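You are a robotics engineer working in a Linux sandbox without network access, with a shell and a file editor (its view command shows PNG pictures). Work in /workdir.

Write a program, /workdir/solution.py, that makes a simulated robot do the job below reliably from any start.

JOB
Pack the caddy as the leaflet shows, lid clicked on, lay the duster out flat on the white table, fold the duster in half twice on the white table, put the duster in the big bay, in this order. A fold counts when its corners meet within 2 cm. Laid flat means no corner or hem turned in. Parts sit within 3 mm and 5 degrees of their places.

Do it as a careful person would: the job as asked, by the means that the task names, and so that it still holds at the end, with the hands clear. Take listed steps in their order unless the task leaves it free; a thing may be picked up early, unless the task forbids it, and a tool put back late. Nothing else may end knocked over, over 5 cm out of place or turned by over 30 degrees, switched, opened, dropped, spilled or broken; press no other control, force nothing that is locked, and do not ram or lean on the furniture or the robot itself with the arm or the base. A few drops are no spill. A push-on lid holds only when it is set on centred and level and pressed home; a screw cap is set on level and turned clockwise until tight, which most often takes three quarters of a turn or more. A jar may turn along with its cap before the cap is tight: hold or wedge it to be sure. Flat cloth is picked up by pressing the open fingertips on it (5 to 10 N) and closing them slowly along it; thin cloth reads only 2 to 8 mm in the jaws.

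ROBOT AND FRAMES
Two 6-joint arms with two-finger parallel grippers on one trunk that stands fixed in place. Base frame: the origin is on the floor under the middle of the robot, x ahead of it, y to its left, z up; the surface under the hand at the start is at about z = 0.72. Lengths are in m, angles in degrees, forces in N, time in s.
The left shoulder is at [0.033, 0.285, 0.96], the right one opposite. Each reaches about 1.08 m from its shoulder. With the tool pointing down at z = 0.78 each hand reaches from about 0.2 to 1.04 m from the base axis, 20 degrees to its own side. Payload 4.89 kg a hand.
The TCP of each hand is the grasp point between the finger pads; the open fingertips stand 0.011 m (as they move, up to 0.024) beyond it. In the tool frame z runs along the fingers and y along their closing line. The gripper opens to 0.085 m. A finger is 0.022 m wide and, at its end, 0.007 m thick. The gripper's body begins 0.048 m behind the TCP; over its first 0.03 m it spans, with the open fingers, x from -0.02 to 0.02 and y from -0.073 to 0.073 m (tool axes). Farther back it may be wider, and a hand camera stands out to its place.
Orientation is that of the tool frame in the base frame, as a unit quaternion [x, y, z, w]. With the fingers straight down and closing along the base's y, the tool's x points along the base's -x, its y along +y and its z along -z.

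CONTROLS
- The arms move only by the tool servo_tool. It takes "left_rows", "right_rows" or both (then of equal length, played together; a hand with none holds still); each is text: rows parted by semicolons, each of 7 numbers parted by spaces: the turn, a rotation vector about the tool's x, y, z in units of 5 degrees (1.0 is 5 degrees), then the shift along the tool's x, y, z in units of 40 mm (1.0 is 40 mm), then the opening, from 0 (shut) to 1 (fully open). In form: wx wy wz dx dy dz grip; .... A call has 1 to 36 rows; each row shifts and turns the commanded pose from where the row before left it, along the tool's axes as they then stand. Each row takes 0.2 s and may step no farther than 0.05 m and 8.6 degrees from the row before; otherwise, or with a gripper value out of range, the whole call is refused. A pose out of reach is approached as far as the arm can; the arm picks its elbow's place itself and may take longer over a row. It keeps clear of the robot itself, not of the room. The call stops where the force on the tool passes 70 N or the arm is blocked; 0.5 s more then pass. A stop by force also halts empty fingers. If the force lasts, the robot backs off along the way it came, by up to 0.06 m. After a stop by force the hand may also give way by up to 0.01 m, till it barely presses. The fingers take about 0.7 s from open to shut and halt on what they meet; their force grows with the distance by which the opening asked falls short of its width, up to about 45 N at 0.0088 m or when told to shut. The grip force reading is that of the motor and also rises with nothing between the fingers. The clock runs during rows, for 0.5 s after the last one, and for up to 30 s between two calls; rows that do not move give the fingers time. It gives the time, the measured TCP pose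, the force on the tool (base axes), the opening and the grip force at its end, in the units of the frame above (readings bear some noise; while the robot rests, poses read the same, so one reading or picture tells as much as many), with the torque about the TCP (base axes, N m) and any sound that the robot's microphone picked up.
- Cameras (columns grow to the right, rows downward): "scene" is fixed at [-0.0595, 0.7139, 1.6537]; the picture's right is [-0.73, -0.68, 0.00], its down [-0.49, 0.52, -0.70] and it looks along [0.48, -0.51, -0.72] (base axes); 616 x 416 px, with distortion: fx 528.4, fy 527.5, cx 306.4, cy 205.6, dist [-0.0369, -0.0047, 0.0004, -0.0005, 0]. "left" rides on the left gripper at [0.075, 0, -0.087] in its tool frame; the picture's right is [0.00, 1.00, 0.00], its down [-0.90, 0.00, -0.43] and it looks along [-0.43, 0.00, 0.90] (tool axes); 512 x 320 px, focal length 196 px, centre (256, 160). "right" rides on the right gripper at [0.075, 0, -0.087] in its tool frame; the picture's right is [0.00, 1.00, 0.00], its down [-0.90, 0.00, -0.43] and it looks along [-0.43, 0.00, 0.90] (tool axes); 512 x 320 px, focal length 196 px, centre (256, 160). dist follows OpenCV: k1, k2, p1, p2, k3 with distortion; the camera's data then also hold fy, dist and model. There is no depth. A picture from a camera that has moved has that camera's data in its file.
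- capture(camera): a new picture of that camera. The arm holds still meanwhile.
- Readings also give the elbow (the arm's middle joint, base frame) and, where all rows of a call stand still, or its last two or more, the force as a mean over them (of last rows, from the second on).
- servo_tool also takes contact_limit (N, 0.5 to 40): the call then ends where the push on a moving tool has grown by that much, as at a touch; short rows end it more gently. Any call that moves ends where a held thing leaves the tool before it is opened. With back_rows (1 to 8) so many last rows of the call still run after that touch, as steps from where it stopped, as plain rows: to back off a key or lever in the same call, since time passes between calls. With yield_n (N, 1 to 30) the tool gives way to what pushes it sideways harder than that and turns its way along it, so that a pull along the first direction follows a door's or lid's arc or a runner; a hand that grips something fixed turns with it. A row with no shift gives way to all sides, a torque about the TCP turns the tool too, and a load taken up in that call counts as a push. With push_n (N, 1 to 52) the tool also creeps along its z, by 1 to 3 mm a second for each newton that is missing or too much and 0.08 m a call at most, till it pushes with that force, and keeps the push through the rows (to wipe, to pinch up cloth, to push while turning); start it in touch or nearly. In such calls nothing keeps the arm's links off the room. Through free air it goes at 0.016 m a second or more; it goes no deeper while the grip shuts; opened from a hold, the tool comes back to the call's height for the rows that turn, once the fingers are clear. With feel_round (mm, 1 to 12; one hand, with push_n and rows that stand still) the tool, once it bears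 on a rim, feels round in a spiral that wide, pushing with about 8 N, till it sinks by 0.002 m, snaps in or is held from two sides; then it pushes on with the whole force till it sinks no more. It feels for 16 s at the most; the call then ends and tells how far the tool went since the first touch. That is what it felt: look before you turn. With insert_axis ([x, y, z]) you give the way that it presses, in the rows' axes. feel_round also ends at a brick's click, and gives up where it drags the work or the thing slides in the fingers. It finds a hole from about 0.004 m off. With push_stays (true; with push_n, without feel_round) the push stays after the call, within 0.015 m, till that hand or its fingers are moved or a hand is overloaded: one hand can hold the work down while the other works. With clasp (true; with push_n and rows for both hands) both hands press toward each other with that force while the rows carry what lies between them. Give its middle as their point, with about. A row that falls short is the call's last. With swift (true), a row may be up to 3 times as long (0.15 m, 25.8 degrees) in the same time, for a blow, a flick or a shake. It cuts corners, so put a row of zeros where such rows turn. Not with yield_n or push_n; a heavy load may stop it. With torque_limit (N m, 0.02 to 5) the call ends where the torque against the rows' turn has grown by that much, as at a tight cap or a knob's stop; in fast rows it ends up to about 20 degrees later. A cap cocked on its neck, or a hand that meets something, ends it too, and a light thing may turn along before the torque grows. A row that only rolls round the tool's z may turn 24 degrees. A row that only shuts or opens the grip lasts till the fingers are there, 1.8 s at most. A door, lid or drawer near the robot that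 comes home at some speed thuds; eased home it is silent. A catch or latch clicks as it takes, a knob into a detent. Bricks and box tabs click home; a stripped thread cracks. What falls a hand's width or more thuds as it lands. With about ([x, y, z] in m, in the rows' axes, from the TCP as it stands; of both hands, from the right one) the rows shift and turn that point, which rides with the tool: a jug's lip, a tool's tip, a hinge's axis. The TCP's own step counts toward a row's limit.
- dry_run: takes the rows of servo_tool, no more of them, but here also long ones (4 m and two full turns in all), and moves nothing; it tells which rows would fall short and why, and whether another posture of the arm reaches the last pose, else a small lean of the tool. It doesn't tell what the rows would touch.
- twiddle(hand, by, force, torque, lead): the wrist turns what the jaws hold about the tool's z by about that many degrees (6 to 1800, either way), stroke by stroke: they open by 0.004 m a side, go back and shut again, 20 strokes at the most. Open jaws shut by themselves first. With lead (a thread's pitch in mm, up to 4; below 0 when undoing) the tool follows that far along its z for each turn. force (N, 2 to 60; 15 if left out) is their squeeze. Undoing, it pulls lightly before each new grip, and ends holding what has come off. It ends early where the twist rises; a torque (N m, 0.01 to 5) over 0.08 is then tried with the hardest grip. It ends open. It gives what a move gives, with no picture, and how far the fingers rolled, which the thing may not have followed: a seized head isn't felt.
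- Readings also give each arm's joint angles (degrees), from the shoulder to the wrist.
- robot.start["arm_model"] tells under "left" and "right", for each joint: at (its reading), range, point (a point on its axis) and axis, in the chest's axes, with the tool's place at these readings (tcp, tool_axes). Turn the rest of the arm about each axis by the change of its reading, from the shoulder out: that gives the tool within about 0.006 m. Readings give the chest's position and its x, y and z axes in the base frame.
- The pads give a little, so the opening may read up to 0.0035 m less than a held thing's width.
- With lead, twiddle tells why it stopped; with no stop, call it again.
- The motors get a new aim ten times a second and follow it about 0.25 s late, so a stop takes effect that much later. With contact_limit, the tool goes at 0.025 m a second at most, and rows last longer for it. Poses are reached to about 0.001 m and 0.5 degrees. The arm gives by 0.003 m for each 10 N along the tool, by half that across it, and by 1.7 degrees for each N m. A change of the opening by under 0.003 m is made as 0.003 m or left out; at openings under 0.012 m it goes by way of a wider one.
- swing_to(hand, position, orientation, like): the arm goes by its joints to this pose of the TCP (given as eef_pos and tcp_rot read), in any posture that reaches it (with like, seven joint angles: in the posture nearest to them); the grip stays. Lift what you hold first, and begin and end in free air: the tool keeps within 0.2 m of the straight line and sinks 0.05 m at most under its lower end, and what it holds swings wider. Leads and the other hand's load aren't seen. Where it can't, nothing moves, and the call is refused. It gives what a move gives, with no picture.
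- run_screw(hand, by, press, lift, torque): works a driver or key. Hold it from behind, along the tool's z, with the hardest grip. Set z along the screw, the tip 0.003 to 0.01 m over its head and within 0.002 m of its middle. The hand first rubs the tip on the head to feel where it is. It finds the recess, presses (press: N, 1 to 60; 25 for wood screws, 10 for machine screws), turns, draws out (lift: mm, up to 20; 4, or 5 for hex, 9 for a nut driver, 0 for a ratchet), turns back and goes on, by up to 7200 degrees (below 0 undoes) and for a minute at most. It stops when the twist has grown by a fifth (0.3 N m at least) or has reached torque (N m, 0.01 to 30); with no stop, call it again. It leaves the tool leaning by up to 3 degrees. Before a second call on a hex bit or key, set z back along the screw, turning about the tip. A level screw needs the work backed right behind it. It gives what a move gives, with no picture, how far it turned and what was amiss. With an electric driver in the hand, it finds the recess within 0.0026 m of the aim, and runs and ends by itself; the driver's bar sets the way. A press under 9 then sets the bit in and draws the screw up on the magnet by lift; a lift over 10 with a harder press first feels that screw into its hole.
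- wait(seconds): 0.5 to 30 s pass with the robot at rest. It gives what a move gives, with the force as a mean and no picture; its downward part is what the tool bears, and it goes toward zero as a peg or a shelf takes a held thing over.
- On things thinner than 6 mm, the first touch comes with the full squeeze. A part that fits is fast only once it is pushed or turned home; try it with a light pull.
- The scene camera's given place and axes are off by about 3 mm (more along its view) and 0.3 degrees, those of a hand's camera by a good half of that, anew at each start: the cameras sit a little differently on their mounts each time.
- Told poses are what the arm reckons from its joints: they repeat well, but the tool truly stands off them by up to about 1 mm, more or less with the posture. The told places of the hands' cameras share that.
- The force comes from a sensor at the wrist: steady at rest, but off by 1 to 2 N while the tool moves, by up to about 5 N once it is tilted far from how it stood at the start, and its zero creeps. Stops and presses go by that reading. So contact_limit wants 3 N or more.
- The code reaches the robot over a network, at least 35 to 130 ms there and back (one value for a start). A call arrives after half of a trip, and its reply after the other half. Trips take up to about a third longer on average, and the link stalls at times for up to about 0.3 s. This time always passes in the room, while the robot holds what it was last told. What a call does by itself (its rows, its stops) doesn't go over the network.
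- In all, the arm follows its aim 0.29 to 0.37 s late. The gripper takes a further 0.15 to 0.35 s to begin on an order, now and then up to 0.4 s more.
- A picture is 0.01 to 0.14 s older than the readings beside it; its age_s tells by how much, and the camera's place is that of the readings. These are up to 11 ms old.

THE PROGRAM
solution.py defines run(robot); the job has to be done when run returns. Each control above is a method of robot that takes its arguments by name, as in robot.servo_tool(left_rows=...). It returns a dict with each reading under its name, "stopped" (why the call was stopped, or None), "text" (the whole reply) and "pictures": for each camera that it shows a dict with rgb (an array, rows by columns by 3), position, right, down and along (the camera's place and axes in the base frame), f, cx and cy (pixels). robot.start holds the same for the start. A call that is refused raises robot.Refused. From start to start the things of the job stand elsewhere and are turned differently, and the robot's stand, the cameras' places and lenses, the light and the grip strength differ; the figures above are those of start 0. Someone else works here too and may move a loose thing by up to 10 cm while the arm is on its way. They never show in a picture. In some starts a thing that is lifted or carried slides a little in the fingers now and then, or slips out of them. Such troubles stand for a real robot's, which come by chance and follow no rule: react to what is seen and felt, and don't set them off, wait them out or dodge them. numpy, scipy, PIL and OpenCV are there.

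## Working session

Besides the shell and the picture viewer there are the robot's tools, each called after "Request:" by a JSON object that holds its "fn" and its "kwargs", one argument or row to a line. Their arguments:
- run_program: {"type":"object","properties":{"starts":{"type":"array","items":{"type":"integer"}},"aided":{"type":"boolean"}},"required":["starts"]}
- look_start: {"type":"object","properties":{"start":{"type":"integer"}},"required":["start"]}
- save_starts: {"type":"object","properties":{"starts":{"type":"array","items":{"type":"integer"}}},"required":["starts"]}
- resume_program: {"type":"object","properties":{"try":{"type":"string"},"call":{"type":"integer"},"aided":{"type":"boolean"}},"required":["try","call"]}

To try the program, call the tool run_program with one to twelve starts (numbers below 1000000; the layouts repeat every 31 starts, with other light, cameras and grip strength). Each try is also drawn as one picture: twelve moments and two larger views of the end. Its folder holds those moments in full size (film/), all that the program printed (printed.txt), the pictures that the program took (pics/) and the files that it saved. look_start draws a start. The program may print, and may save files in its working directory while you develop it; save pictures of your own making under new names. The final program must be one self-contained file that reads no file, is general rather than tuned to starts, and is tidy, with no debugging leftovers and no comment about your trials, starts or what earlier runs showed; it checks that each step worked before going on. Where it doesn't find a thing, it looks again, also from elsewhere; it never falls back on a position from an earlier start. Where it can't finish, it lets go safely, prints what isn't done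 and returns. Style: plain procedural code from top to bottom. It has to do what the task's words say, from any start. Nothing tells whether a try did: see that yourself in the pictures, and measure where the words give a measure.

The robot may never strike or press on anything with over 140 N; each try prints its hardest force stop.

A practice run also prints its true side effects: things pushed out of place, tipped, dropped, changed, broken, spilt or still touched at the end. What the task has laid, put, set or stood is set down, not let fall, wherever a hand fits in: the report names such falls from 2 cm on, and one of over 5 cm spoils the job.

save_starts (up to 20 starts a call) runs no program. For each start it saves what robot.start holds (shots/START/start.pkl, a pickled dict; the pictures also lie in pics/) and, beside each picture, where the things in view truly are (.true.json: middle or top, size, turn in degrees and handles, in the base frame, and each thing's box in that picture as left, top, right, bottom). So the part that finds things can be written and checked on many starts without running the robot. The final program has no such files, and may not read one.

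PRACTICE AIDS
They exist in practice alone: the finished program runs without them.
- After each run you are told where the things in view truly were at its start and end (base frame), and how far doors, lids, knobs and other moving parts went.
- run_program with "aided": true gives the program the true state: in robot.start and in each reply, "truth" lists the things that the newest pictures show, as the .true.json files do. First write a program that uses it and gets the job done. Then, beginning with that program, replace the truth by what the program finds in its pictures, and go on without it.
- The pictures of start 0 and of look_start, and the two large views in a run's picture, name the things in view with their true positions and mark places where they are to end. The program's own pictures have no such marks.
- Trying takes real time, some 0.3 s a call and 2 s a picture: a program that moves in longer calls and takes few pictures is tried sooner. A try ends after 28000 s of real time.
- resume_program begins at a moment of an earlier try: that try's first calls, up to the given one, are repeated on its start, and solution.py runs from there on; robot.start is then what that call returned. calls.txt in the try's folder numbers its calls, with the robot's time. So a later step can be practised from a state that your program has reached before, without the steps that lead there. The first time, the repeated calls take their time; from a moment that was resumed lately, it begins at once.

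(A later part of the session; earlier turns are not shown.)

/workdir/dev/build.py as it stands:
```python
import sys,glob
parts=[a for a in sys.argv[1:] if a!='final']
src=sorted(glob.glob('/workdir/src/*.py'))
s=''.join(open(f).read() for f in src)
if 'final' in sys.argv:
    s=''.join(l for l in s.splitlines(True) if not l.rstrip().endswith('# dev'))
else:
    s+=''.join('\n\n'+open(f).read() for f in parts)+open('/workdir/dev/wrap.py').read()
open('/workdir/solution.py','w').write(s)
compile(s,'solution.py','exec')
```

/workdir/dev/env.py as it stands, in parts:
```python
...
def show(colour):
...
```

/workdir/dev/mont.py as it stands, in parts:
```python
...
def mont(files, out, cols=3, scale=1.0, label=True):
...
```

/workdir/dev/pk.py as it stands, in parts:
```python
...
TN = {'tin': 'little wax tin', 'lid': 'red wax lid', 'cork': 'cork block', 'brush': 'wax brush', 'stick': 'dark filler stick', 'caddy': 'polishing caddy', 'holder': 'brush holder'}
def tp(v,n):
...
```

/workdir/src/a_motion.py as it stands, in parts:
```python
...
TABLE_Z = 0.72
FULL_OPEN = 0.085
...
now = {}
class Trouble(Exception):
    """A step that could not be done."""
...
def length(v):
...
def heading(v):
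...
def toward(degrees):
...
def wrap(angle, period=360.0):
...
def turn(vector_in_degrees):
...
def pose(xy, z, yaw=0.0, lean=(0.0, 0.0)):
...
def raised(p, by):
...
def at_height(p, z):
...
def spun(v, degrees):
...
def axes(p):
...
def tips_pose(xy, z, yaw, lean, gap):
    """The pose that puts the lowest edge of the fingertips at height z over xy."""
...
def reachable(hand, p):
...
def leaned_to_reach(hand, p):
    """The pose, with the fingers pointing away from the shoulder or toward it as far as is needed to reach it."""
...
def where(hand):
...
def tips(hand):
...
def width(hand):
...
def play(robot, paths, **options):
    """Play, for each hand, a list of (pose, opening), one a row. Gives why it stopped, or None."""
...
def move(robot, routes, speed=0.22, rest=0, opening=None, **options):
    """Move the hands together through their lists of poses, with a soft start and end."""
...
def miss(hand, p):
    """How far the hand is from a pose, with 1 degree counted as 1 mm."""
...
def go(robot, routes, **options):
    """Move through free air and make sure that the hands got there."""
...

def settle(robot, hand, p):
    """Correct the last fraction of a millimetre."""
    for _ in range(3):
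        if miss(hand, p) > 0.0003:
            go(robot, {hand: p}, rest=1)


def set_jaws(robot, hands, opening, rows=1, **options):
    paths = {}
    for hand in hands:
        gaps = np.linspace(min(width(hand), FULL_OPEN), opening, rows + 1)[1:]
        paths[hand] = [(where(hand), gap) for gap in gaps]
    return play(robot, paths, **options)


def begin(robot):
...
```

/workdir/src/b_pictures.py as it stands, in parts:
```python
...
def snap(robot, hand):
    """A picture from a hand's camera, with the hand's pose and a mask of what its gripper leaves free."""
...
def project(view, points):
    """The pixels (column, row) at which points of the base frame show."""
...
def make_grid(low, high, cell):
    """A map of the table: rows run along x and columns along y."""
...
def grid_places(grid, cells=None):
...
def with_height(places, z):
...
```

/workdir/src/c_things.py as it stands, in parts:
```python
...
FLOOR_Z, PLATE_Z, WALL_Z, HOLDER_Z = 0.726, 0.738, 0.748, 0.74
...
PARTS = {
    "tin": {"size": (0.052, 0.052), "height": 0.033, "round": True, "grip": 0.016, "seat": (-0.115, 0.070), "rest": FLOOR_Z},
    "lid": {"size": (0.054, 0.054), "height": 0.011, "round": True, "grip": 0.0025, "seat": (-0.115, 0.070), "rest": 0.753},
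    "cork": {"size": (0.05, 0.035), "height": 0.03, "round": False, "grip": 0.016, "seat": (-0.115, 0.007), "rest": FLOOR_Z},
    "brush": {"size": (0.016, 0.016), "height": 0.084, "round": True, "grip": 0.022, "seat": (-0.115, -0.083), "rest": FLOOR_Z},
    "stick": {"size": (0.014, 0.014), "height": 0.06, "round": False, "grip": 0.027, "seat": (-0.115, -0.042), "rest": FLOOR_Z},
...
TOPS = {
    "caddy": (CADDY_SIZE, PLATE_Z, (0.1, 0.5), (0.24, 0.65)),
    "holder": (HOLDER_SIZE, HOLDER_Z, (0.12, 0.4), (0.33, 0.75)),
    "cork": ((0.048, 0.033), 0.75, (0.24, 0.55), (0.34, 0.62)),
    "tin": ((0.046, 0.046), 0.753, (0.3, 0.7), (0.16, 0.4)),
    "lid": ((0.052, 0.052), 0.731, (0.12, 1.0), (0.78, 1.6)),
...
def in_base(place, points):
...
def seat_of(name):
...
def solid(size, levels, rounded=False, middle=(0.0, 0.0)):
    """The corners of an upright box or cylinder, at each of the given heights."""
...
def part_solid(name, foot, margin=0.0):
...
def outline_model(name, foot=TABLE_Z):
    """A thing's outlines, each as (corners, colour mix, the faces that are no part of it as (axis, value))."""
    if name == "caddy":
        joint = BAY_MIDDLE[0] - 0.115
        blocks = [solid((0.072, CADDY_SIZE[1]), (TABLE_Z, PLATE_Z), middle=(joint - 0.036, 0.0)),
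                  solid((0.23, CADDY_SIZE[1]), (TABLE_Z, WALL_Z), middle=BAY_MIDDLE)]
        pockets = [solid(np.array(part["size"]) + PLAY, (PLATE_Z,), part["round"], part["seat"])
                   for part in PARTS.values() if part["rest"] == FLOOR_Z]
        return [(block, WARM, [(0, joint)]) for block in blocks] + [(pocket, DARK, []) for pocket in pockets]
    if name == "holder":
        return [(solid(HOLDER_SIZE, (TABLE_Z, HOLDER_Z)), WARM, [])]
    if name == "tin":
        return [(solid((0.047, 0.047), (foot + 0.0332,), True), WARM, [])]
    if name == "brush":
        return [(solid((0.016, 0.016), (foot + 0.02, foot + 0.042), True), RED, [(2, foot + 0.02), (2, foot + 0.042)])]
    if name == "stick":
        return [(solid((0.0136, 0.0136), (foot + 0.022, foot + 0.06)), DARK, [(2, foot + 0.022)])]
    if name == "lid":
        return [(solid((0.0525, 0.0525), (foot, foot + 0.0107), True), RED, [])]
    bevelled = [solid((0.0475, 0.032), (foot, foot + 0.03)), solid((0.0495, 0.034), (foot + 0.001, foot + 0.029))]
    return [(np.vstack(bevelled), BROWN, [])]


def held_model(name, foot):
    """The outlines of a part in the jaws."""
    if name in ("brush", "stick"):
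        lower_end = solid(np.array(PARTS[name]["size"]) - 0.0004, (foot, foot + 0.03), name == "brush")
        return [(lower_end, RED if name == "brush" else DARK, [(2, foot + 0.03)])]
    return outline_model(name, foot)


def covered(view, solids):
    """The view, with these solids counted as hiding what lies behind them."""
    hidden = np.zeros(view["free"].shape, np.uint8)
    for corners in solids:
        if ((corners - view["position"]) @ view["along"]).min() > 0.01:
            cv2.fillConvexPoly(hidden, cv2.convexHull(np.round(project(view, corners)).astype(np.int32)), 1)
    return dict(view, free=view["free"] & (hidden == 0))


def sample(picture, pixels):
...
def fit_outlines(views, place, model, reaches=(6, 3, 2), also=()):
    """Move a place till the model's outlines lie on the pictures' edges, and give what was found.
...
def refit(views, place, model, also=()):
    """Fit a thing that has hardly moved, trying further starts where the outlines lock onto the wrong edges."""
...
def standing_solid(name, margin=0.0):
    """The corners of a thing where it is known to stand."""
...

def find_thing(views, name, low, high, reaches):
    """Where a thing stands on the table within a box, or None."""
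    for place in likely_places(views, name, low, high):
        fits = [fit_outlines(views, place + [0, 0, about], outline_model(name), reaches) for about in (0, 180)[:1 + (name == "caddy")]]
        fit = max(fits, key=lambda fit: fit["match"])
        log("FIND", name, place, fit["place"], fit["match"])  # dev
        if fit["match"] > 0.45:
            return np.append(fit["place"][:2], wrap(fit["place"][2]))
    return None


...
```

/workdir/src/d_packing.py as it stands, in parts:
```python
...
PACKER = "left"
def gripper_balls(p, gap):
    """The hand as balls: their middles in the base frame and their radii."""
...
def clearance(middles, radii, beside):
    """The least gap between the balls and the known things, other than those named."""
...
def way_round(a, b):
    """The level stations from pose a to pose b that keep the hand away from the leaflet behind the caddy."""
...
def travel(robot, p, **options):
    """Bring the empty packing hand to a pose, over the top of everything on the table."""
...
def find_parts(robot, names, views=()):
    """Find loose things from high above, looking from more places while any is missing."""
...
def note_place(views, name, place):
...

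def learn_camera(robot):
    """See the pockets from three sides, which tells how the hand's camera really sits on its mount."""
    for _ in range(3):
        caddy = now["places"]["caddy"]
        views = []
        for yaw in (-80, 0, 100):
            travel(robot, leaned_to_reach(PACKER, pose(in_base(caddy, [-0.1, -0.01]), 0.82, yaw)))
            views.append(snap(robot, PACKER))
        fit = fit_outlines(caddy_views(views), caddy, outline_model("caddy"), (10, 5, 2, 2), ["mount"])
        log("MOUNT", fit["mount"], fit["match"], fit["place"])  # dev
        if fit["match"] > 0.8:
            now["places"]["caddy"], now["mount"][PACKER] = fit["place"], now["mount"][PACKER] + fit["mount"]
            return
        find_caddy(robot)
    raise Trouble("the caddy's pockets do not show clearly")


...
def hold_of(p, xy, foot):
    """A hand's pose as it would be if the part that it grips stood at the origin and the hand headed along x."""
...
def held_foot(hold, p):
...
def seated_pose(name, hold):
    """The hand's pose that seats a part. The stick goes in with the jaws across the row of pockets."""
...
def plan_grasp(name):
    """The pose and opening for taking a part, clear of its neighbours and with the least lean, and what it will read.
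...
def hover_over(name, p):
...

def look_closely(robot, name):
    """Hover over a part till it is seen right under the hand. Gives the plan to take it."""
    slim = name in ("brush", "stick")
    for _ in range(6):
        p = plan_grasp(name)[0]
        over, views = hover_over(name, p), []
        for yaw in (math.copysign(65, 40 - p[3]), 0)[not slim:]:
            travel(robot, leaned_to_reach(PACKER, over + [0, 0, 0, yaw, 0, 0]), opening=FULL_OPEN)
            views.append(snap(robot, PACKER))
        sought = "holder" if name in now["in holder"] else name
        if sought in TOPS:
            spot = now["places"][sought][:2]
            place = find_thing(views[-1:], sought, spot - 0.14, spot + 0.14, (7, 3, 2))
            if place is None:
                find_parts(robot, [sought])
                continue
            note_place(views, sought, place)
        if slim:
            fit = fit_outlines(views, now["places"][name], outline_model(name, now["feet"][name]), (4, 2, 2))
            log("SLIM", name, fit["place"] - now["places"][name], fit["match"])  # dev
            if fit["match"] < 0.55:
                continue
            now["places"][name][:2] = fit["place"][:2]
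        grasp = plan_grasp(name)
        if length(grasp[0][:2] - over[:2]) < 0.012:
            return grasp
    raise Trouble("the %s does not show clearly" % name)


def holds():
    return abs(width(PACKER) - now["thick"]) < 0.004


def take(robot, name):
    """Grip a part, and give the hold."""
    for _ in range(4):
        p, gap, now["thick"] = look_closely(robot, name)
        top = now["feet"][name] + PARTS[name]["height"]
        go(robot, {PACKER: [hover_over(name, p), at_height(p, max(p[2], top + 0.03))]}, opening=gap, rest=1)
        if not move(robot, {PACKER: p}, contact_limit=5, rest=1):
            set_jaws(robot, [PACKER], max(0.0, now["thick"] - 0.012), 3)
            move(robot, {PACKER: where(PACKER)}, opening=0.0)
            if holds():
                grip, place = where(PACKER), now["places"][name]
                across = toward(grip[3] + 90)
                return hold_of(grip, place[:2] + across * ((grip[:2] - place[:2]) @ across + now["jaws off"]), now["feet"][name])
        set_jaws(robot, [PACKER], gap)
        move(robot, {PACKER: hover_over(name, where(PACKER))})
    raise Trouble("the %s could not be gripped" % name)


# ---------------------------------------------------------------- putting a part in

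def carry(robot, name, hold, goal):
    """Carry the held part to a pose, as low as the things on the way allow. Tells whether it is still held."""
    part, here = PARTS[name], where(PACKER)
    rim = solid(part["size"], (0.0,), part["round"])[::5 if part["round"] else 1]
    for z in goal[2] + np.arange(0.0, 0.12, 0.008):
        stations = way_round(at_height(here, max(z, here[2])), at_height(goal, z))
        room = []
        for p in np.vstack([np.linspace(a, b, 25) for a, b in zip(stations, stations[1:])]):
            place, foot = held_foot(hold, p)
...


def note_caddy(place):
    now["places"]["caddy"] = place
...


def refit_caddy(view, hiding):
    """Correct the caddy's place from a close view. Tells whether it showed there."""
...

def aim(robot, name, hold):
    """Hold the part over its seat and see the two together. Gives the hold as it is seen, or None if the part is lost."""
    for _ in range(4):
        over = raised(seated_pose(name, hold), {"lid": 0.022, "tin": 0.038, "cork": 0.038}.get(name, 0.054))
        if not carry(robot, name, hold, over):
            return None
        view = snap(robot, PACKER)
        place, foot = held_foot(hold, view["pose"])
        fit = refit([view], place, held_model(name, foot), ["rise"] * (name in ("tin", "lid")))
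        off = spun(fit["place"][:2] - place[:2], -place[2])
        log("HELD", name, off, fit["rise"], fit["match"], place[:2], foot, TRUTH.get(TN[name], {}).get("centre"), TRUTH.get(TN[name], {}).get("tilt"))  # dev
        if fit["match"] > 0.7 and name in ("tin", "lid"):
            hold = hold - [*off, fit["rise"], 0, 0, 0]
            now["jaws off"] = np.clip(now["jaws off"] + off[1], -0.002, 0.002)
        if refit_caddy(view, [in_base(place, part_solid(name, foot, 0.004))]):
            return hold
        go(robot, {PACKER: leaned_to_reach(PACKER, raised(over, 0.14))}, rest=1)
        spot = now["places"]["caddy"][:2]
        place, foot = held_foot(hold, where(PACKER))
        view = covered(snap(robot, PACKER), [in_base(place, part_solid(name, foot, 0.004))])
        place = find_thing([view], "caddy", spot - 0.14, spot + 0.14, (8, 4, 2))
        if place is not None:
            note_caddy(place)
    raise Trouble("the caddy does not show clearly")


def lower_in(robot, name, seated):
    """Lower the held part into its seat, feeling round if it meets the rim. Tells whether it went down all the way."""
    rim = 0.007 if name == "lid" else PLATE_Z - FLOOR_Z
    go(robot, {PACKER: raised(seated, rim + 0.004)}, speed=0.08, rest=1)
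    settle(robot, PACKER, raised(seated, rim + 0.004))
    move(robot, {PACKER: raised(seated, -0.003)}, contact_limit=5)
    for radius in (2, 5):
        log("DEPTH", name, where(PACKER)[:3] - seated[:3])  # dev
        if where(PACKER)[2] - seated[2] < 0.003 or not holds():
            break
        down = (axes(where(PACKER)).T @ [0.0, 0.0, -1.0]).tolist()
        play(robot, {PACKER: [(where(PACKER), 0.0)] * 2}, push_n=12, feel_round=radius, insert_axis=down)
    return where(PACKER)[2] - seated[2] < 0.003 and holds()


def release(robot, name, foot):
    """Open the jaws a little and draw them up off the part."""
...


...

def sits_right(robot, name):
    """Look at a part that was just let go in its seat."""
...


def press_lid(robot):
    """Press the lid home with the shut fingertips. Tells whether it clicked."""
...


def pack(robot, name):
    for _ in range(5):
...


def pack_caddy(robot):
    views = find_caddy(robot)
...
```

View /workdir/view/a.png

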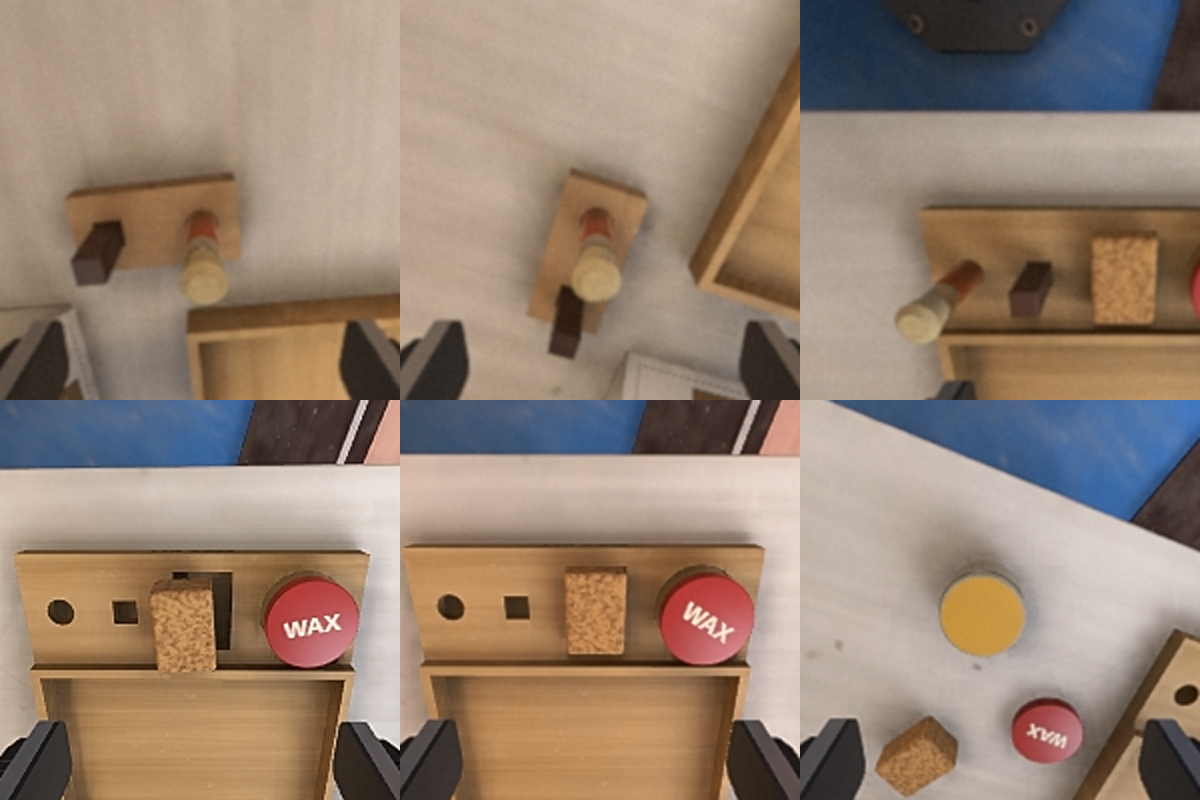

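```bash
cd /workdir
python3 - <<'E'
def sub(f,a,b):
    s=open(f).read(); assert s.count(a)==1,(f,a,s.count(a)); open(f,'w').write(s.replace(a,b))
def cut(f,a,b,new=''):
    s=open(f).read(); i=s.index(a); j=s.index(b,i) if b else len(s); open(f,'w').write(s[:i]+new+s[j:])
A='src/a_motion.py'; C='src/c_things.py'; D='src/d_packing.py'
cut(A,'def settle(','def set_jaws(')
cut(C,'def held_model(','def covered(')
sub(C,'''for about in (0, 180)[:1 + (name == "caddy")]]''','''
                for about in {"caddy": (0, 180), "cork": (0, 90)}.get(name, (0,))]''')
s=open(C).read().replace('reaches) \n','reaches)\n')
s+='''

# ---------------------------------------------------------------- a part that lies anyhow
# A lie is [x, y, z of the part's middle, its turn from upright as a rotation vector in degrees].

COLOUR_CELLS = (20, 24, 24, 10)


def upright_lie(name, place, foot):
    return np.array([place[0], place[1], foot + PARTS[name]["height"] / 2, 0.0, 0.0, place[2]])


def pieces_of(name):
    """A part's differently coloured pieces, as corners about its middle, the lower one first."""
    part = PARTS[name]
    half, step = part["height"] / 2, 4 if part["round"] else 1
    if name == "brush":
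        return [solid(part["size"], (-half, 0.0), True)[::step], solid((0.018, 0.018), (0.0, half), True)[::step]]
    wax = [solid((0.046, 0.046), (half,), True)[::step]] if name == "tin" else []
    return [solid(part["size"], (-half, half), part["round"])[::step]] + wax


def lying(corners, lie):
    return lie[:3] + corners @ turn(lie[3:]).T


def drawn(view, pieces):
    """Which of the pieces, counted from 1, shows at each pixel of a window, and that window."""
    outlines = [cv2.convexHull(np.round(np.clip(project(view, piece), -999, 999) * 8).astype(np.int32)) for piece in pieces]
    points, size = np.vstack(outlines)[:, 0] // 8, view["free"].shape[::-1]
    low, high = np.clip(points.min(0), 0, np.array(size) - 1), np.clip(points.max(0) + 2, 1, size)
    labels = np.zeros((high - low)[::-1], np.uint8)
    for label, outline in enumerate(outlines, 1):
        cv2.fillConvexPoly(labels, (outline - 8 * low).astype(np.int32), label, shift=3)
    return labels, (slice(low[1], high[1]), slice(low[0], high[0]))


def colour_cells(view):
    """Each pixel's cell in a table of brightness, warmth, redness and speckle."""
    red, green, blue = np.moveaxis(cv2.GaussianBlur(view["colour"], (0, 0), 0.7), -1, 0) + 0.02
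    shade = np.log(red + green + blue)
    speckle = np.sqrt(np.maximum(cv2.cornerMinEigenVal(shade, 3), 1e-8))
    shares = ((shade + 1.6) / 3.2, (red - blue) / (red + blue) + 0.2, (red - 2 * green + blue) / (red + blue) + 0.4,
              (np.log(cv2.medianBlur(speckle, 5)) + 7) / 4)
    return np.ravel_multi_index([(share * count).astype(int) for share, count in zip(shares, COLOUR_CELLS)], COLOUR_CELLS, mode="clip")


def colour_table(cells):
    counts = np.bincount(cells, minlength=np.prod(COLOUR_CELLS)).reshape(COLOUR_CELLS)
    return ndimage.gaussian_filter(counts / max(1, len(cells)), (1.6, 0.8, 0.6, 0.8), mode="nearest").ravel()


def learn_colours(views, name):
    """Note the colours of a part's pieces from views of it as it stands."""
    lie = upright_lie(name, now["places"][name], now["feet"][name])
    pieces = [lying(piece, lie) for piece in pieces_of(name)]
    if name in now["in holder"]:
        pieces = [np.maximum(piece, [-9.0, -9.0, HOLDER_Z + 0.002]) for piece in pieces]
    samples = [[] for _ in pieces]
    for view in views:
        labels, window = drawn(view, pieces)
        for label, cells in enumerate(samples, 1):
            cells += list(colour_cells(view)[window][ndimage.binary_erosion(labels == label) & view["free"][window]])
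    now["colours", name] = [colour_table(np.array(cells, int)) for cells in samples]


def with_likeness(views, name):
    """The views, each with how much its pixels look like each piece of the part, from -1 to 1."""
    others = [standing_solid(other, 0.001) for other in now["places"] if other in PARTS and other != name]
    cells = [colour_cells(view) for view in views]
    usual = 3 * colour_table(np.concatenate([c[view["free"]] for c, view in zip(cells, views)])) + 1e-7
    tables = [((table - usual) / (table + usual)).astype(np.float32) for table in now["colours", name]]
    return [dict(view, likeness=[np.where(covered(view, others)["free"], table[c], np.float32(-0.2)) for table in tables])
            for c, view in zip(cells, views)]


def lie_score(views, pieces, lie):
    """The likeness summed over the pixels at which the part would show, and their number."""
    pieces = [lying(piece, lie) for piece in pieces]
    total, count = 0.0, 1
    for view in views:
        labels, window = drawn(view, pieces)
        total += sum(likeness[window][labels == label].sum() for label, likeness in enumerate(view["likeness"], 1))
        count += np.count_nonzero(labels)
    return total, count


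def find_lie(views, name, spot, reach):
    """How a part lies within reach of a spot, or None if it does not show."""
    views, pieces, chance = with_likeness(views, name), pieces_of(name), np.random.default_rng(0)
    places = grid_places(make_grid(spot - reach, spot + reach, 0.005))
    points = np.stack([with_height(places, z) for z in TABLE_Z + np.arange(0.006, 0.06, 0.008)]).reshape(-1, 3)
    votes = sum(sample(cv2.GaussianBlur(np.max(view["likeness"], axis=0) + 1, (0, 0), 4), project(view, points)) for view in views)

    def climb(lie, steps, first, last):
        score = lie_score(views, pieces, lie)[0]
        for size in np.geomspace(first, last, steps):
            trial = lie + size * chance.normal(size=6) * [0.001, 0.001, 0.001, 3.0, 3.0, 3.0] * (chance.random(6) < 0.5)
            trial[2] += max(0.0, TABLE_Z - lying(np.vstack(pieces), trial)[:, 2].min())
            better = lie_score(views, pieces, trial)[0]
            if better > score:
                score, lie = better, trial
        return score, lie

    turns = [[0.0, 0.0, about] for about in (0.0, 60.0, 120.0)] + [[*toward(about) * 90, 0.0] for about in range(0, 360, 45)]
    turns += [Rotation.from_euler("xz", [90, about], degrees=True).as_rotvec(degrees=True) for about in (45, 90, 135)]
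    tries = [climb(np.append(points[np.argmax(votes)], start), 120, 6.0, 2.0) for start in turns]
    tries = [climb(lie, 400, 3.0, 0.4) for _, lie in sorted(tries, key=lambda found: -found[0])[:4]]
    lie = max(tries, key=lambda found: found[0])[1]
    total, count = lie_score(views, pieces, lie)
    log("LIE", name, lie[:3], turn(lie[3:])[:, 2], total / count, TRUTH.get(TN[name], {}).get("centre"), TRUTH.get(TN[name], {}).get("tilt"))  # dev
    return lie if total / count > 0.1 else None
'''
open(C,'w').write(s)
E
cat > dev/t.py <<'E'
from pk import *
import time
TRUTH={}
def log(*a): print(*[np.round(x,3) if isinstance(x,(np.ndarray,float)) else x for x in a])
import env; env.log=log; env.TRUTH=TRUTH; env.TN=TN
def setup(v):
    now['places']={n:tp(v,n) for n in TN if TN[n] in v['truth']}
    now['feet']={n:v['truth'][TN[n]]['foot_top_z'][0] for n in PARTS if TN[n] in v['truth']}
    now['in holder']={n for n in ('brush','stick') if abs(now['feet'].get(n,0)-0.725)<0.0005}
ims=[]
for d,names in (('runs/013_start18',['cork','tin','lid']),('runs/013_start10',['cork','brush','stick']),('runs/013_start62',['tin','brush','stick'])):
    V=views(d)
    for n in names:
        L=[v for v in V if v['who'][0]=='look_closely' and length(v['pose'][:2]-tp(v,n)[:2])<0.015][:2]
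        setup(L[0]); learn_colours(L,n)
        setup(V[-1]); w=with_likeness([V[-1]],n)[0]
        im=np.zeros((320,512,3),np.uint8)
        for k,l in enumerate(w['likeness']): im[...,1+k]=(l+1)*127
        im[...,0]=w['rgb'][...,1]//2
        ims.append(im[0:240,56:456])
mont(ims,'view/a.png',3,1.0)
E
python3 dev/t.py
```

```text
(no output)
```

View /workdir/view/a.png

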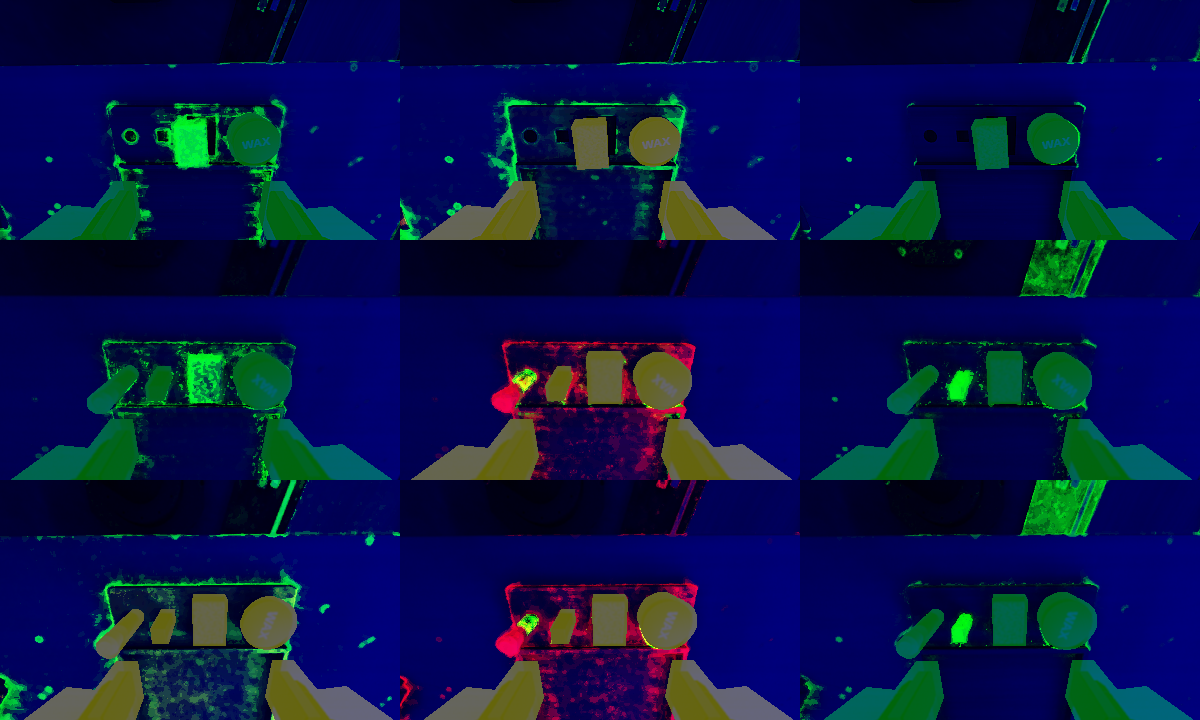

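```bash
cd /workdir && cat > dev/ed.py <<'E'
def sub(f,a,b):
    s=open(f).read(); assert s.count(a)==1,(f,a,s.count(a)); open(f,'w').write(s.replace(a,b))
def cut(f,a,b,new=''):
    s=open(f).read(); i=s.index(a); j=s.index(b,i) if b else len(s); open(f,'w').write(s[:i]+new+s[j:])
A='src/a_motion.py'; B='src/b_pictures.py'; C='src/c_things.py'; D='src/d_packing.py'; E='src/e_duster_look.py'; F='src/f_duster.py'
E
python3 - <<'E'
exec(open('dev/ed.py').read())
sub(C,'''if other in PARTS and other != name]''','''if other in PARTS and other not in (name, "tin")]''')
cut(D,'def look_closely(','def holds(','''def look_closely(robot, name):
    """Hover over a part till it is seen right under the hand. Gives the plan to take it, or None."""
    slim = name in ("brush", "stick")
    for _ in range(4):
        p = plan_grasp(name)[0]
        over, views = hover_over(name, p), []
        for yaw in (math.copysign(65, 40 - p[3]), 0)[not slim:]:
            travel(robot, leaned_to_reach(PACKER, over + [0, 0, 0, yaw, 0, 0]), opening=FULL_OPEN)
            views.append(snap(robot, PACKER))
        sought = "holder" if name in now["in holder"] else name
        if sought in TOPS:
            known = now["places"][sought]
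            fit = fit_outlines(views[-1:], known, outline_model(sought), (9, 4, 2))
            place = fit["place"] if fit["match"] > 0.85 else find_thing(views[-1:], sought, known[:2] - 0.14, known[:2] + 0.14, (7, 3, 2))
            if place is None:
                find_parts(robot, [sought])
                continue
            note_place(views, sought, place)
        if slim:
            fit = fit_outlines(views, now["places"][name], outline_model(name, now["feet"][name]), (5, 2, 2))
            log("SLIM", name, fit["place"] - now["places"][name], fit["match"])  # dev
            if fit["match"] < 0.55:
                continue
            now["places"][name] = fit["place"] if sought == name else np.append(fit["place"][:2], now["places"][name][2])
        grasp = plan_grasp(name)
        if length(grasp[0][:2] - over[:2]) < 0.012:
            if ("colours", name) not in now:
                learn_colours(views, name)
            return grasp
    return None


''')
cut(D,'def take(robot','# ---------------------------------------------------------------- putting a part in','''def grip_at(robot, p, over, gap, thick):
    """Go from a pose over a part down onto it and shut the jaws. Tells whether they hold it; if not, they come back."""
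    now["thick"] = thick
    go(robot, {PACKER: over}, opening=gap, rest=1)
    if not move(robot, {PACKER: p}, contact_limit=5, rest=1) or miss(PACKER, p) < 0.005:
        set_jaws(robot, [PACKER], max(0.0, thick - 0.012), 3)
        move(robot, {PACKER: where(PACKER)}, opening=0.0)
        if holds():
            return True
    set_jaws(robot, [PACKER], gap)
    move(robot, {PACKER: np.atleast_2d(over)[::-1]})
    return False


def take(robot, name):
    """Grip a part that stands on the table or in the holder. Gives the hold, or None."""
    for _ in range(3):
        grasp = look_closely(robot, name)
        if grasp is None:
            break
        p, gap, thick = grasp
        top = now["feet"][name] + PARTS[name]["height"]
        if grip_at(robot, p, [hover_over(name, p), at_height(p, max(p[2], top + 0.03))], gap, thick):
            grip, place = where(PACKER), now["places"][name]
            across = toward(grip[3] + 90)
            return hold_of(grip, place[:2] + across * ((grip[:2] - place[:2]) @ across + now["jaws off"]), now["feet"][name])
    return None


''')
cut(D,'def carry(robot','def note_caddy(','''def carry(robot, name, load, goal):
    """Carry a load, given as points in the tool's axes, to a pose, as low as the things on the way allow.

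    Tells whether it is still held."""
    here = where(PACKER)
    stations = way_round(here, at_height(goal, here[2]))
    route = np.vstack([np.linspace(a, b, 20) for a, b in zip(stations, stations[1:])])
    for p in route:
        while p[2] < 0.9:
            points = p[:3] + load @ axes(p).T
            if min(clearance(*gripper_balls(p, now["thick"]), [name]), clearance(points, 0.0, [name]), points[:, 2].min() - TABLE_Z) > 0.01:
                break
            p[2] += 0.003
    route[:, 2] = np.maximum.accumulate(ndimage.maximum_filter1d(route[:, 2], 5))
    stopped = move(robot, {PACKER: route[0]}, speed=0.08) or move(robot, {PACKER: [*route, goal]}, speed=0.15, rest=1)
    if stopped and holds():
        move(robot, {PACKER: [at_height(where(PACKER), route[-1, 2]), route[-1], goal]}, speed=0.1, rest=1)
    if holds() and miss(PACKER, goal) > 0.008:
        raise Trouble("the %s could not be carried to its place" % name)
    return holds()


def load_of(name, hold):
    return (part_solid(name, 0.0)[::5 if PARTS[name]["round"] else 1] - hold[:3]) @ axes(hold)


''')
cut(D,'def aim(robot','def release(','''def aim(robot, name, hold):
    """Hold the part over its seat and see the two together. Gives the hold as it is seen, or None if the part is lost."""
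    for _ in range(4):
        over = raised(seated_pose(name, hold), 0.024 if name == "lid" else 0.036)
        if not carry(robot, name, load_of(name, hold), over):
            return None
        view = snap(robot, PACKER)
        place, foot = held_foot(hold, view["pose"])
        if name in ("tin", "lid"):
            fit = refit([view], place, outline_model(name, foot), ["rise"])
            off = spun(fit["place"][:2] - place[:2], -place[2])
            log("HELD", name, off, fit["rise"], fit["match"])  # dev
            if fit["match"] > 0.7:
                hold = hold - [*off, fit["rise"], 0, 0, 0]
                now["jaws off"] = np.clip(now["jaws off"] + off[1], -0.002, 0.002)
        if refit_caddy(view, [in_base(place, part_solid(name, foot, 0.004))]):
            return hold
        if move(robot, {PACKER: leaned_to_reach(PACKER, raised(over, 0.1))}, rest=1):
            return None
        spot = now["places"]["caddy"][:2]
        place, foot = held_foot(hold, where(PACKER))
        view = covered(snap(robot, PACKER), [in_base(place, part_solid(name, foot, 0.004))])
        place = find_thing([view], "caddy", spot - 0.14, spot + 0.14, (8, 4, 2))
        if place is not None:
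            note_caddy(place)
    raise Trouble("the caddy does not show clearly")


def lower_in(robot, name, seated):
    """Lower the held part into its seat, feeling round if it meets the rim. Tells whether it got past the rim."""
    rim = 0.006 if name == "lid" else PLATE_Z - FLOOR_Z
    move(robot, {PACKER: [at_height(seated, where(PACKER)[2] - 0.006), raised(seated, -0.003)]}, contact_limit=5)
    for radius, enough in ((2, 0.003), (4, rim - 0.0035)):
        log("DEPTH", name, where(PACKER)[:3] - seated[:3])  # dev
        if where(PACKER)[2] - seated[2] > enough and holds():
            down = (axes(where(PACKER)).T @ [0.0, 0.0, -1.0]).tolist()
            play(robot, {PACKER: [(where(PACKER), 0.0)] * 2}, push_n=12, feel_round=radius, insert_axis=down)
    return where(PACKER)[2] - seated[2] < rim - 0.002 and holds()


''')
cut(D,'def release(','def press_lid(','''def release(robot, rise):
    """Open the jaws a little and draw them up off the part."""
    set_jaws(robot, [PACKER], now["thick"] + 0.009)
    move(robot, {PACKER: leaned_to_reach(PACKER, raised(where(PACKER), rise))}, speed=0.12)
    set_jaws(robot, [PACKER], FULL_OPEN)


def set_down(robot, name, load, grips):
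    """Stand the load on a clear spot of the table, the hand turned as one of these poses. Gives the spot, or None."""
    options = []
    for grip in grips:
        points = load @ axes(grip).T
        for spot in in_base(now["places"]["caddy"], grid_places(make_grid((-0.12, -0.33), (0.17, -0.16), 0.025)).reshape(-1, 2)):
            p = np.concatenate([spot - points.mean(0)[:2], [TABLE_Z - points[:, 2].min()], grip[3:]])
            if reachable(PACKER, p) and reachable(PACKER, raised(p, 0.03)):
                room = min(0.06, clearance(with_height([spot], TABLE_Z), 0.0, [name]) - 0.02, 3 * clearance(*gripper_balls(p, now["thick"] + 0.01), [name]))
                options.append((0.05 * abs(length(spot - now["shoulder"][PACKER][:2]) - 0.6) + abs(grip[3]) / 20000 - room, p, spot))
    if not options:
        raise Trouble("there is no room to set the %s down" % name)
    _, p, spot = min(options, key=lambda option: option[0])
    if not carry(robot, name, load, raised(p, 0.018)):
        return None
    move(robot, {PACKER: raised(p, -0.012)}, contact_limit=4)
    release(robot, PARTS[name]["height"] + 0.02)
    return spot


def turned_about(p, yaws):
    return [pose(p, p[2], yaw, spun(p[4:], yaw - p[3])) for yaw in yaws]


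# ---------------------------------------------------------------- when a part has got away

def look_for(robot, name):
    """Find how a part lies that is not where it should be, beginning under the hand."""
    spot = tips(PACKER)[:2]
    caddy = now["places"]["caddy"]
    for reach, z, yaws in ((0.1, 0.86, (-60, 25, 110)), (0.3, 1.08, (-60, 25, 110)), (0.1, 0.86, (-90, 0, 90)), (0.4, 1.08, (-90, 0, 90))):
        stand = spot if z < 1 else in_base(caddy, [-0.05, -0.14])
        views = []
        for yaw in yaws:
            travel(robot, leaned_to_reach(PACKER, pose(np.minimum(stand, [caddy[0] + 0.05, 9]) if stand[1] > caddy[1] - 0.18 else stand, z, yaw)), opening=FULL_OPEN)
            views.append(snap(robot, PACKER))
        lie = find_lie(views, name, stand, reach)
        if lie is not None and z < 1 and length(lie[:2] - spot) < 0.07:
            refit_caddy(views[1], [lying(np.vstack(pieces_of(name)) * 1.2, lie)])
            return lie
        spot = spot if lie is None else lie[:2]
    raise Trouble("the %s got away and is not to be seen" % name)


def own_axes(name, lie):
    """A part's axes as it lies, turned over if it is the same either way up, and its tilt."""
    frame = turn(lie[3:])
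    if name in ("cork", "stick") and frame[2, 2] < 0:
        frame = frame * [1, -1, -1]
    return frame, math.degrees(math.acos(np.clip(frame[2, 2], -1, 1)))


def bring_to_table(robot, name, lie):
    """Grip a part however it lies and set it on the table, tipped upright if the hand has room to lean."""
    frame, tilt = own_axes(name, lie)
    corners = lying(np.vstack(pieces_of(name)), lie)
    tipping = 0.0 if tilt < 35 else min(tilt, 90.0)
    if tipping and tilt < 150:
        headings = heading(frame[:, 2]) + np.array([0, 180])
    else:
        headings = np.arange(0, 360, 20) if PARTS[name]["round"] else heading(frame[:, 0]) + np.arange(0, 360, 90)
    options = []
    for yaw in wrap(headings - 20) + 20:
        way = toward(yaw) * (-1 if tilt >= 150 or toward(yaw) @ frame[:2, 2] > 0 else 1)
        thick = np.ptp(corners[:, :2] @ toward(yaw + 90))
        for lean, tipped in ((0.55 * tipping, tipping), (0.0, 0.0), (15.0, 0.0), (-15.0, 0.0), (30.0, 0.0), (-30.0, 0.0)):
            spot = lie[:2] + way * min(0.008, PARTS[name]["height"] / 2 - 0.008) * tipped / 90
            for depth in (0.012, 0.002):
                p = tips_pose(spot, max(corners[:, 2].min() + 0.002, lie[2] - depth), yaw, way * lean, thick)
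                gap = min(FULL_OPEN, thick + 0.018)
                balls = gripper_balls(p, gap)
                if reachable(PACKER, p) and (balls[0][:, 2] - balls[1])[-2:].min() > TABLE_Z + 0.025:
                    cost = max(0.0, 0.004 - clearance(*balls, [name])) / 0.001 + 2 * (tipped < tipping) + abs(lean) / 200 + abs(yaw) / 400 - 30 * depth
                    options.append((cost, p, gap, thick, p - [0, 0, 0, 0, *(way * tipped)]))
    if not options:
        raise Trouble("the %s lies out of reach" % name)
    _, p, gap, thick, tipped = min(options, key=lambda option: option[0])
    log("BRING", name, tilt, _, p, thick, tipped[4:])  # dev
    travel(robot, leaned_to_reach(PACKER, raised(p, 0.09)), opening=gap)
    if grip_at(robot, p, raised(p, corners[:, 2].max() - lie[2] + 0.025), gap, thick, 0.009):
        p = where(PACKER)
        if not move(robot, {PACKER: raised(p, 0.004 + 0.035 * (miss(PACKER, tipped) > 0.02))}, speed=0.08):
            set_down(robot, name, (corners - p[:3]) @ axes(p), turned_about(tipped, (-45, 0, 45, 90, 135)))


def recover(robot, name):
    """Find a part that got away and stand it on the table again. Tells whether it turned out to sit in its seat."""
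    part = PARTS[name]
    now["in holder"].discard(name)
    for _ in range(6):
        set_jaws(robot, [PACKER], min(FULL_OPEN, width(PACKER) + 0.01))
        move(robot, {PACKER: leaned_to_reach(PACKER, at_height(where(PACKER), max(0.86, where(PACKER)[2])))}, speed=0.12)
        lie = look_for(robot, name)
        frame, tilt = own_axes(name, lie)
        foot = lie[2] - part["height"] / 2
        now["places"][name], now["feet"][name] = np.append(lie[:2], wrap(heading(frame[:, 0]), 180)), TABLE_Z
        if tilt < 12 and length(lie[:2] - seat_of(name)[:2]) < 0.004 and foot < part["rest"] + 0.004:
            return True
        if tilt < 25 and foot < TABLE_Z + 0.008 and clearance(with_height([lie], TABLE_Z), 0.0, list(PARTS)) > part["size"][1] / 2:
            return False
        bring_to_table(robot, name, lie)
    raise Trouble("the %s could not be stood up again" % name)


# ---------------------------------------------------------------- packing

def sits_right(robot, name):
    """Look at a part that was just let go in its seat."""
    view = snap(robot, PACKER)
    refit_caddy(view, [in_base(seat_of(name), part_solid(name, PARTS[name]["rest"], 0.004))])
    views, pieces = with_likeness([view], name), pieces_of(name)
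    scores = [lie_score(views, pieces, upright_lie(name, seat_of(name) + [*aside, 0.0], PARTS[name]["rest"]))[0]
              for aside in [(0.0, 0.0)] + [toward(way) * 0.009 for way in range(0, 360, 45)]]
    log("SITS", name, np.array(scores).round())  # dev
    return scores[0] > 0 and np.argmax(scores) == 0


''')
cut(D,'def pack(robot','def pack_caddy(','''def put_in(robot, name):
    """One try to take a part and seat it. Tells whether it now sits in its seat."""
    hold = take(robot, name)
    if hold is None:
        if ("colours", name) not in now or name in now["in holder"]:
            raise Trouble("the %s could not be gripped" % name)
        return recover(robot, name)
    now["in holder"].discard(name)
    now["clicks"] = 0
    by_ends = now["thick"] > PARTS[name]["size"][1]
    for _ in range(0 if by_ends else 2):
        hold = aim(robot, name, hold)
        if hold is None:
            return recover(robot, name)
        if lower_in(robot, name, seated_pose(name, hold)):
            release(robot, PARTS[name]["height"] - PARTS[name]["grip"] + 0.025)
            return sits_right(robot, name) or recover(robot, name)
        if not holds():
            return recover(robot, name)
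    set_down(robot, name, load_of(name, hold), turned_about(hold, (-50, 130) if by_ends else (0, 40)))
    return recover(robot, name)


def pack(robot, name):
    for _ in range(6):
        if put_in(robot, name):
            now["places"][name], now["feet"][name] = seat_of(name), PARTS[name]["rest"]
            if name != "lid" or press_lid(robot):
                now["packed"].append(name)
                return
            bring_to_table(robot, name, look_for(robot, name))
            recover(robot, name)
    raise Trouble("the %s would not go into its place" % name)


''')
sub(D,'''def grip_at(robot, p, over, gap, thick):''','''def grip_at(robot, p, over, gap, thick, doubt=0.004):''')
sub(D,'''        if holds():
            return True
    set_jaws(robot, [PACKER], gap)''','''        if abs(width(PACKER) - thick) < doubt:
            now["thick"] = width(PACKER) if doubt > 0.004 else thick
            return True
    set_jaws(robot, [PACKER], gap)''')
open('dev/x7.py','w').write('''# packing with forced drops, to exercise the recovery
_carry = carry
def carry(robot, name, load, goal):
    if name in DROP and abs(goal[1] - seat_of(name)[1]) < 0.01:
        kind = DROP.pop(name); here = where(PACKER)
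        if kind == 'way':
            k = RNG.uniform(0.1, 0.8); g = here + (goal - here) * k; g[2] = here[2] + 0.03
        else:
            g = goal + [*RNG.normal(size=2) * 0.012, 0, 0, 0, 0]
        _carry(robot, name, load, g)
        log('DROP', name, kind)
        set_jaws(robot, [PACKER], now['thick'] + 0.012)
        return False
    return _carry(robot, name, load, goal)
def run(robot):
    global DROP, RNG
    begin(robot)
    RNG = np.random.default_rng(int(robot.start['pictures']['scene']['rgb'].astype(int).sum()))
    DROP = {n: RNG.choice(['way', 'seat']) if n in ('brush', 'stick') else 'seat' for n in PARTS}
    pack_caddy(robot)
    travel(robot, leaned_to_reach('left', pose(in_base(now['places']['caddy'], [-0.115, 0]), 0.87))); snap(robot, 'left')
    print('packed')
''')
E
python3 dev/build.py dev/x7.py; cat > dev/t.py <<'E'
from pk import *
import time
TRUTH={}
def log(*a): print(*[np.round(x,3) if isinstance(x,(np.ndarray,float)) else x for x in a])
import env; env.log=log; env.TRUTH=TRUTH; env.TN=TN
def setup(v):
    now['places']={n:tp(v,n) for n in TN if TN[n] in v['truth']}
    now['feet']={n:v['truth'][TN[n]]['foot_top_z'][0] for n in PARTS if TN[n] in v['truth']}
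    now['in holder']={n for n in ('brush','stick') if abs(now['feet'].get(n,0)-0.725)<0.0005}
for d in ('runs/013_start10','runs/013_start62'):
    V=views(d)
    for n in PARTS:
        L=[v for v in V if v['who'][0]=='look_closely' and length(v['pose'][:2]-tp(v,n)[:2])<0.015][:2]
        setup(L[0]); learn_colours(L,n); TRUTH.update(V[2]['truth'])
        W=[v for v in V if v['who'][0]=='learn_camera']; setup(W[0])
        t0=time.time(); find_lie(W if n in('tin','lid','cork') else L,n,tp(W[0],n)[:2]+0.02,0.1); print('   ',round(time.time()-t0,1))
        S=[v for v in V if v['who'][0]=='sits_right'][list(PARTS).index(n)]; setup(S)
        w,pieces=with_likeness([S],n),pieces_of(n)
        print('    sits',[round(float(lie_score(w, pieces, upright_lie(n, seat_of(n) + [*aside, 0.0], PARTS[n]["rest"]))[0])) for aside in [(0.0, 0.0)] + [toward(way) * 0.009 for way in range(0, 360, 45)]])
E
python3 dev/t.py
```

```text
LIE tin [0.519 0.087 0.751] [ 0.61  -0.646  0.459] 0.086 [0.538, 0.064, 0.736] 0
    1.9
    sits [1420, -54, 294, 125, -43, -200, -349, -313, -196]
LIE lid [0.41  0.079 0.783] [-0.912  0.185  0.367] 0.467 [0.415, 0.019, 0.725] 0
    1.3
    sits [2184, 1711, 1725, 1403, 1113, 930, 873, 1016, 1376]
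LIE cork [0.736 0.005 0.776] [-0.264 -0.412  0.872] 0.0 [0.798, -0.035, 0.735] 0
    1.0
    sits [1523, 1081, 680, 602, 570, 1092, 878, 844, 927]
LIE brush [0.695 0.091 0.768] [-0.014 -0.022  1.   ] 0.601 [0.694, 0.089, 0.767] 0
    1.3
    sits [560, 403, 268, 161, 191, 199, 74, 110, 239]
LIE stick [0.746 0.093 0.753] [-0.025 -0.054  0.998] 0.746 [0.744, 0.09, 0.755] 0
    0.8
    sits [341, -356, -197, 222, -123, -298, -97, 255, -180]
LIE tin [0.373 0.061 0.75 ] [ 0.696 -0.194  0.692] -0.182 [0.292, 0.03, 0.736] 0
    1.7
    sits [-825, -1425, -1323, -1506, -1575, -1680, -1683, -1508, -1390]
LIE lid [ 0.513 -0.059  0.806] [-0.707 -0.696 -0.126] 0.0 [0.557, -0.063, 0.725] 0
    1.0
    sits [548, 32, -254, -501, -564, -373, -83, 125, 189]
LIE cork [0.367 0.049 0.752] [-0.705  0.18  -0.686] 0.019 [0.388, 0.03, 0.735] 0
    1.2
    sits [1365, 1067, 484, 284, 349, 991, 1041, 1017, 1130]
LIE brush [0.496 0.042 0.769] [-0.007 -0.012  1.   ] 0.65 [0.497, 0.043, 0.767] 0
    1.3
    sits [520, 475, 105, -90, -2, 165, 68, 201, 374]
LIE stick [0.548 0.043 0.757] [-0.066 -0.048  0.997] 0.735 [0.547, 0.043, 0.755] 0
    0.8
    sits [220, -421, -290, 81, -188, -362, -135, 274, -186]
```

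```bash
cd /workdir && python3 - <<'E'
exec(open('dev/ed.py').read())
cut(D,'def sits_right(','def press_lid(','''def sits_right(robot, name):
    """Look at a part that was just let go in its seat: the cork by its colour, the others by their outlines."""
    view, rest = snap(robot, PACKER), PARTS[name]["rest"]
    refit_caddy(view, [in_base(seat_of(name), part_solid(name, rest, 0.004))])
    if name == "cork":
        views = with_likeness([view], name)
        scores = [lie_score(views, pieces_of(name), upright_lie(name, seat_of(name) + [*aside, 0.0], rest))[0]
                  for aside in [(0.0, 0.0)] + [toward(way) * 0.009 for way in range(0, 360, 45)]]
        log("SITS", name, np.array(scores).round())  # dev
        return scores[0] > 0 and np.argmax(scores) == 0
    fit = fit_outlines([view], seat_of(name), outline_model(name, rest), (5, 2))
    log("SITS", name, fit["place"] - seat_of(name), fit["match"])  # dev
    return fit["match"] > 0.5 and length(fit["place"][:2] - seat_of(name)[:2]) < 0.0035


''')
sub(C,'''    return [dict(view, likeness=''','''    if name == "tin":
        tables[0] *= 0.3  # its shiny wall takes on the colour of what is round it
    return [dict(view, likeness=''')
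E
python3 dev/build.py dev/x7.py
```

```text
(no output)
```

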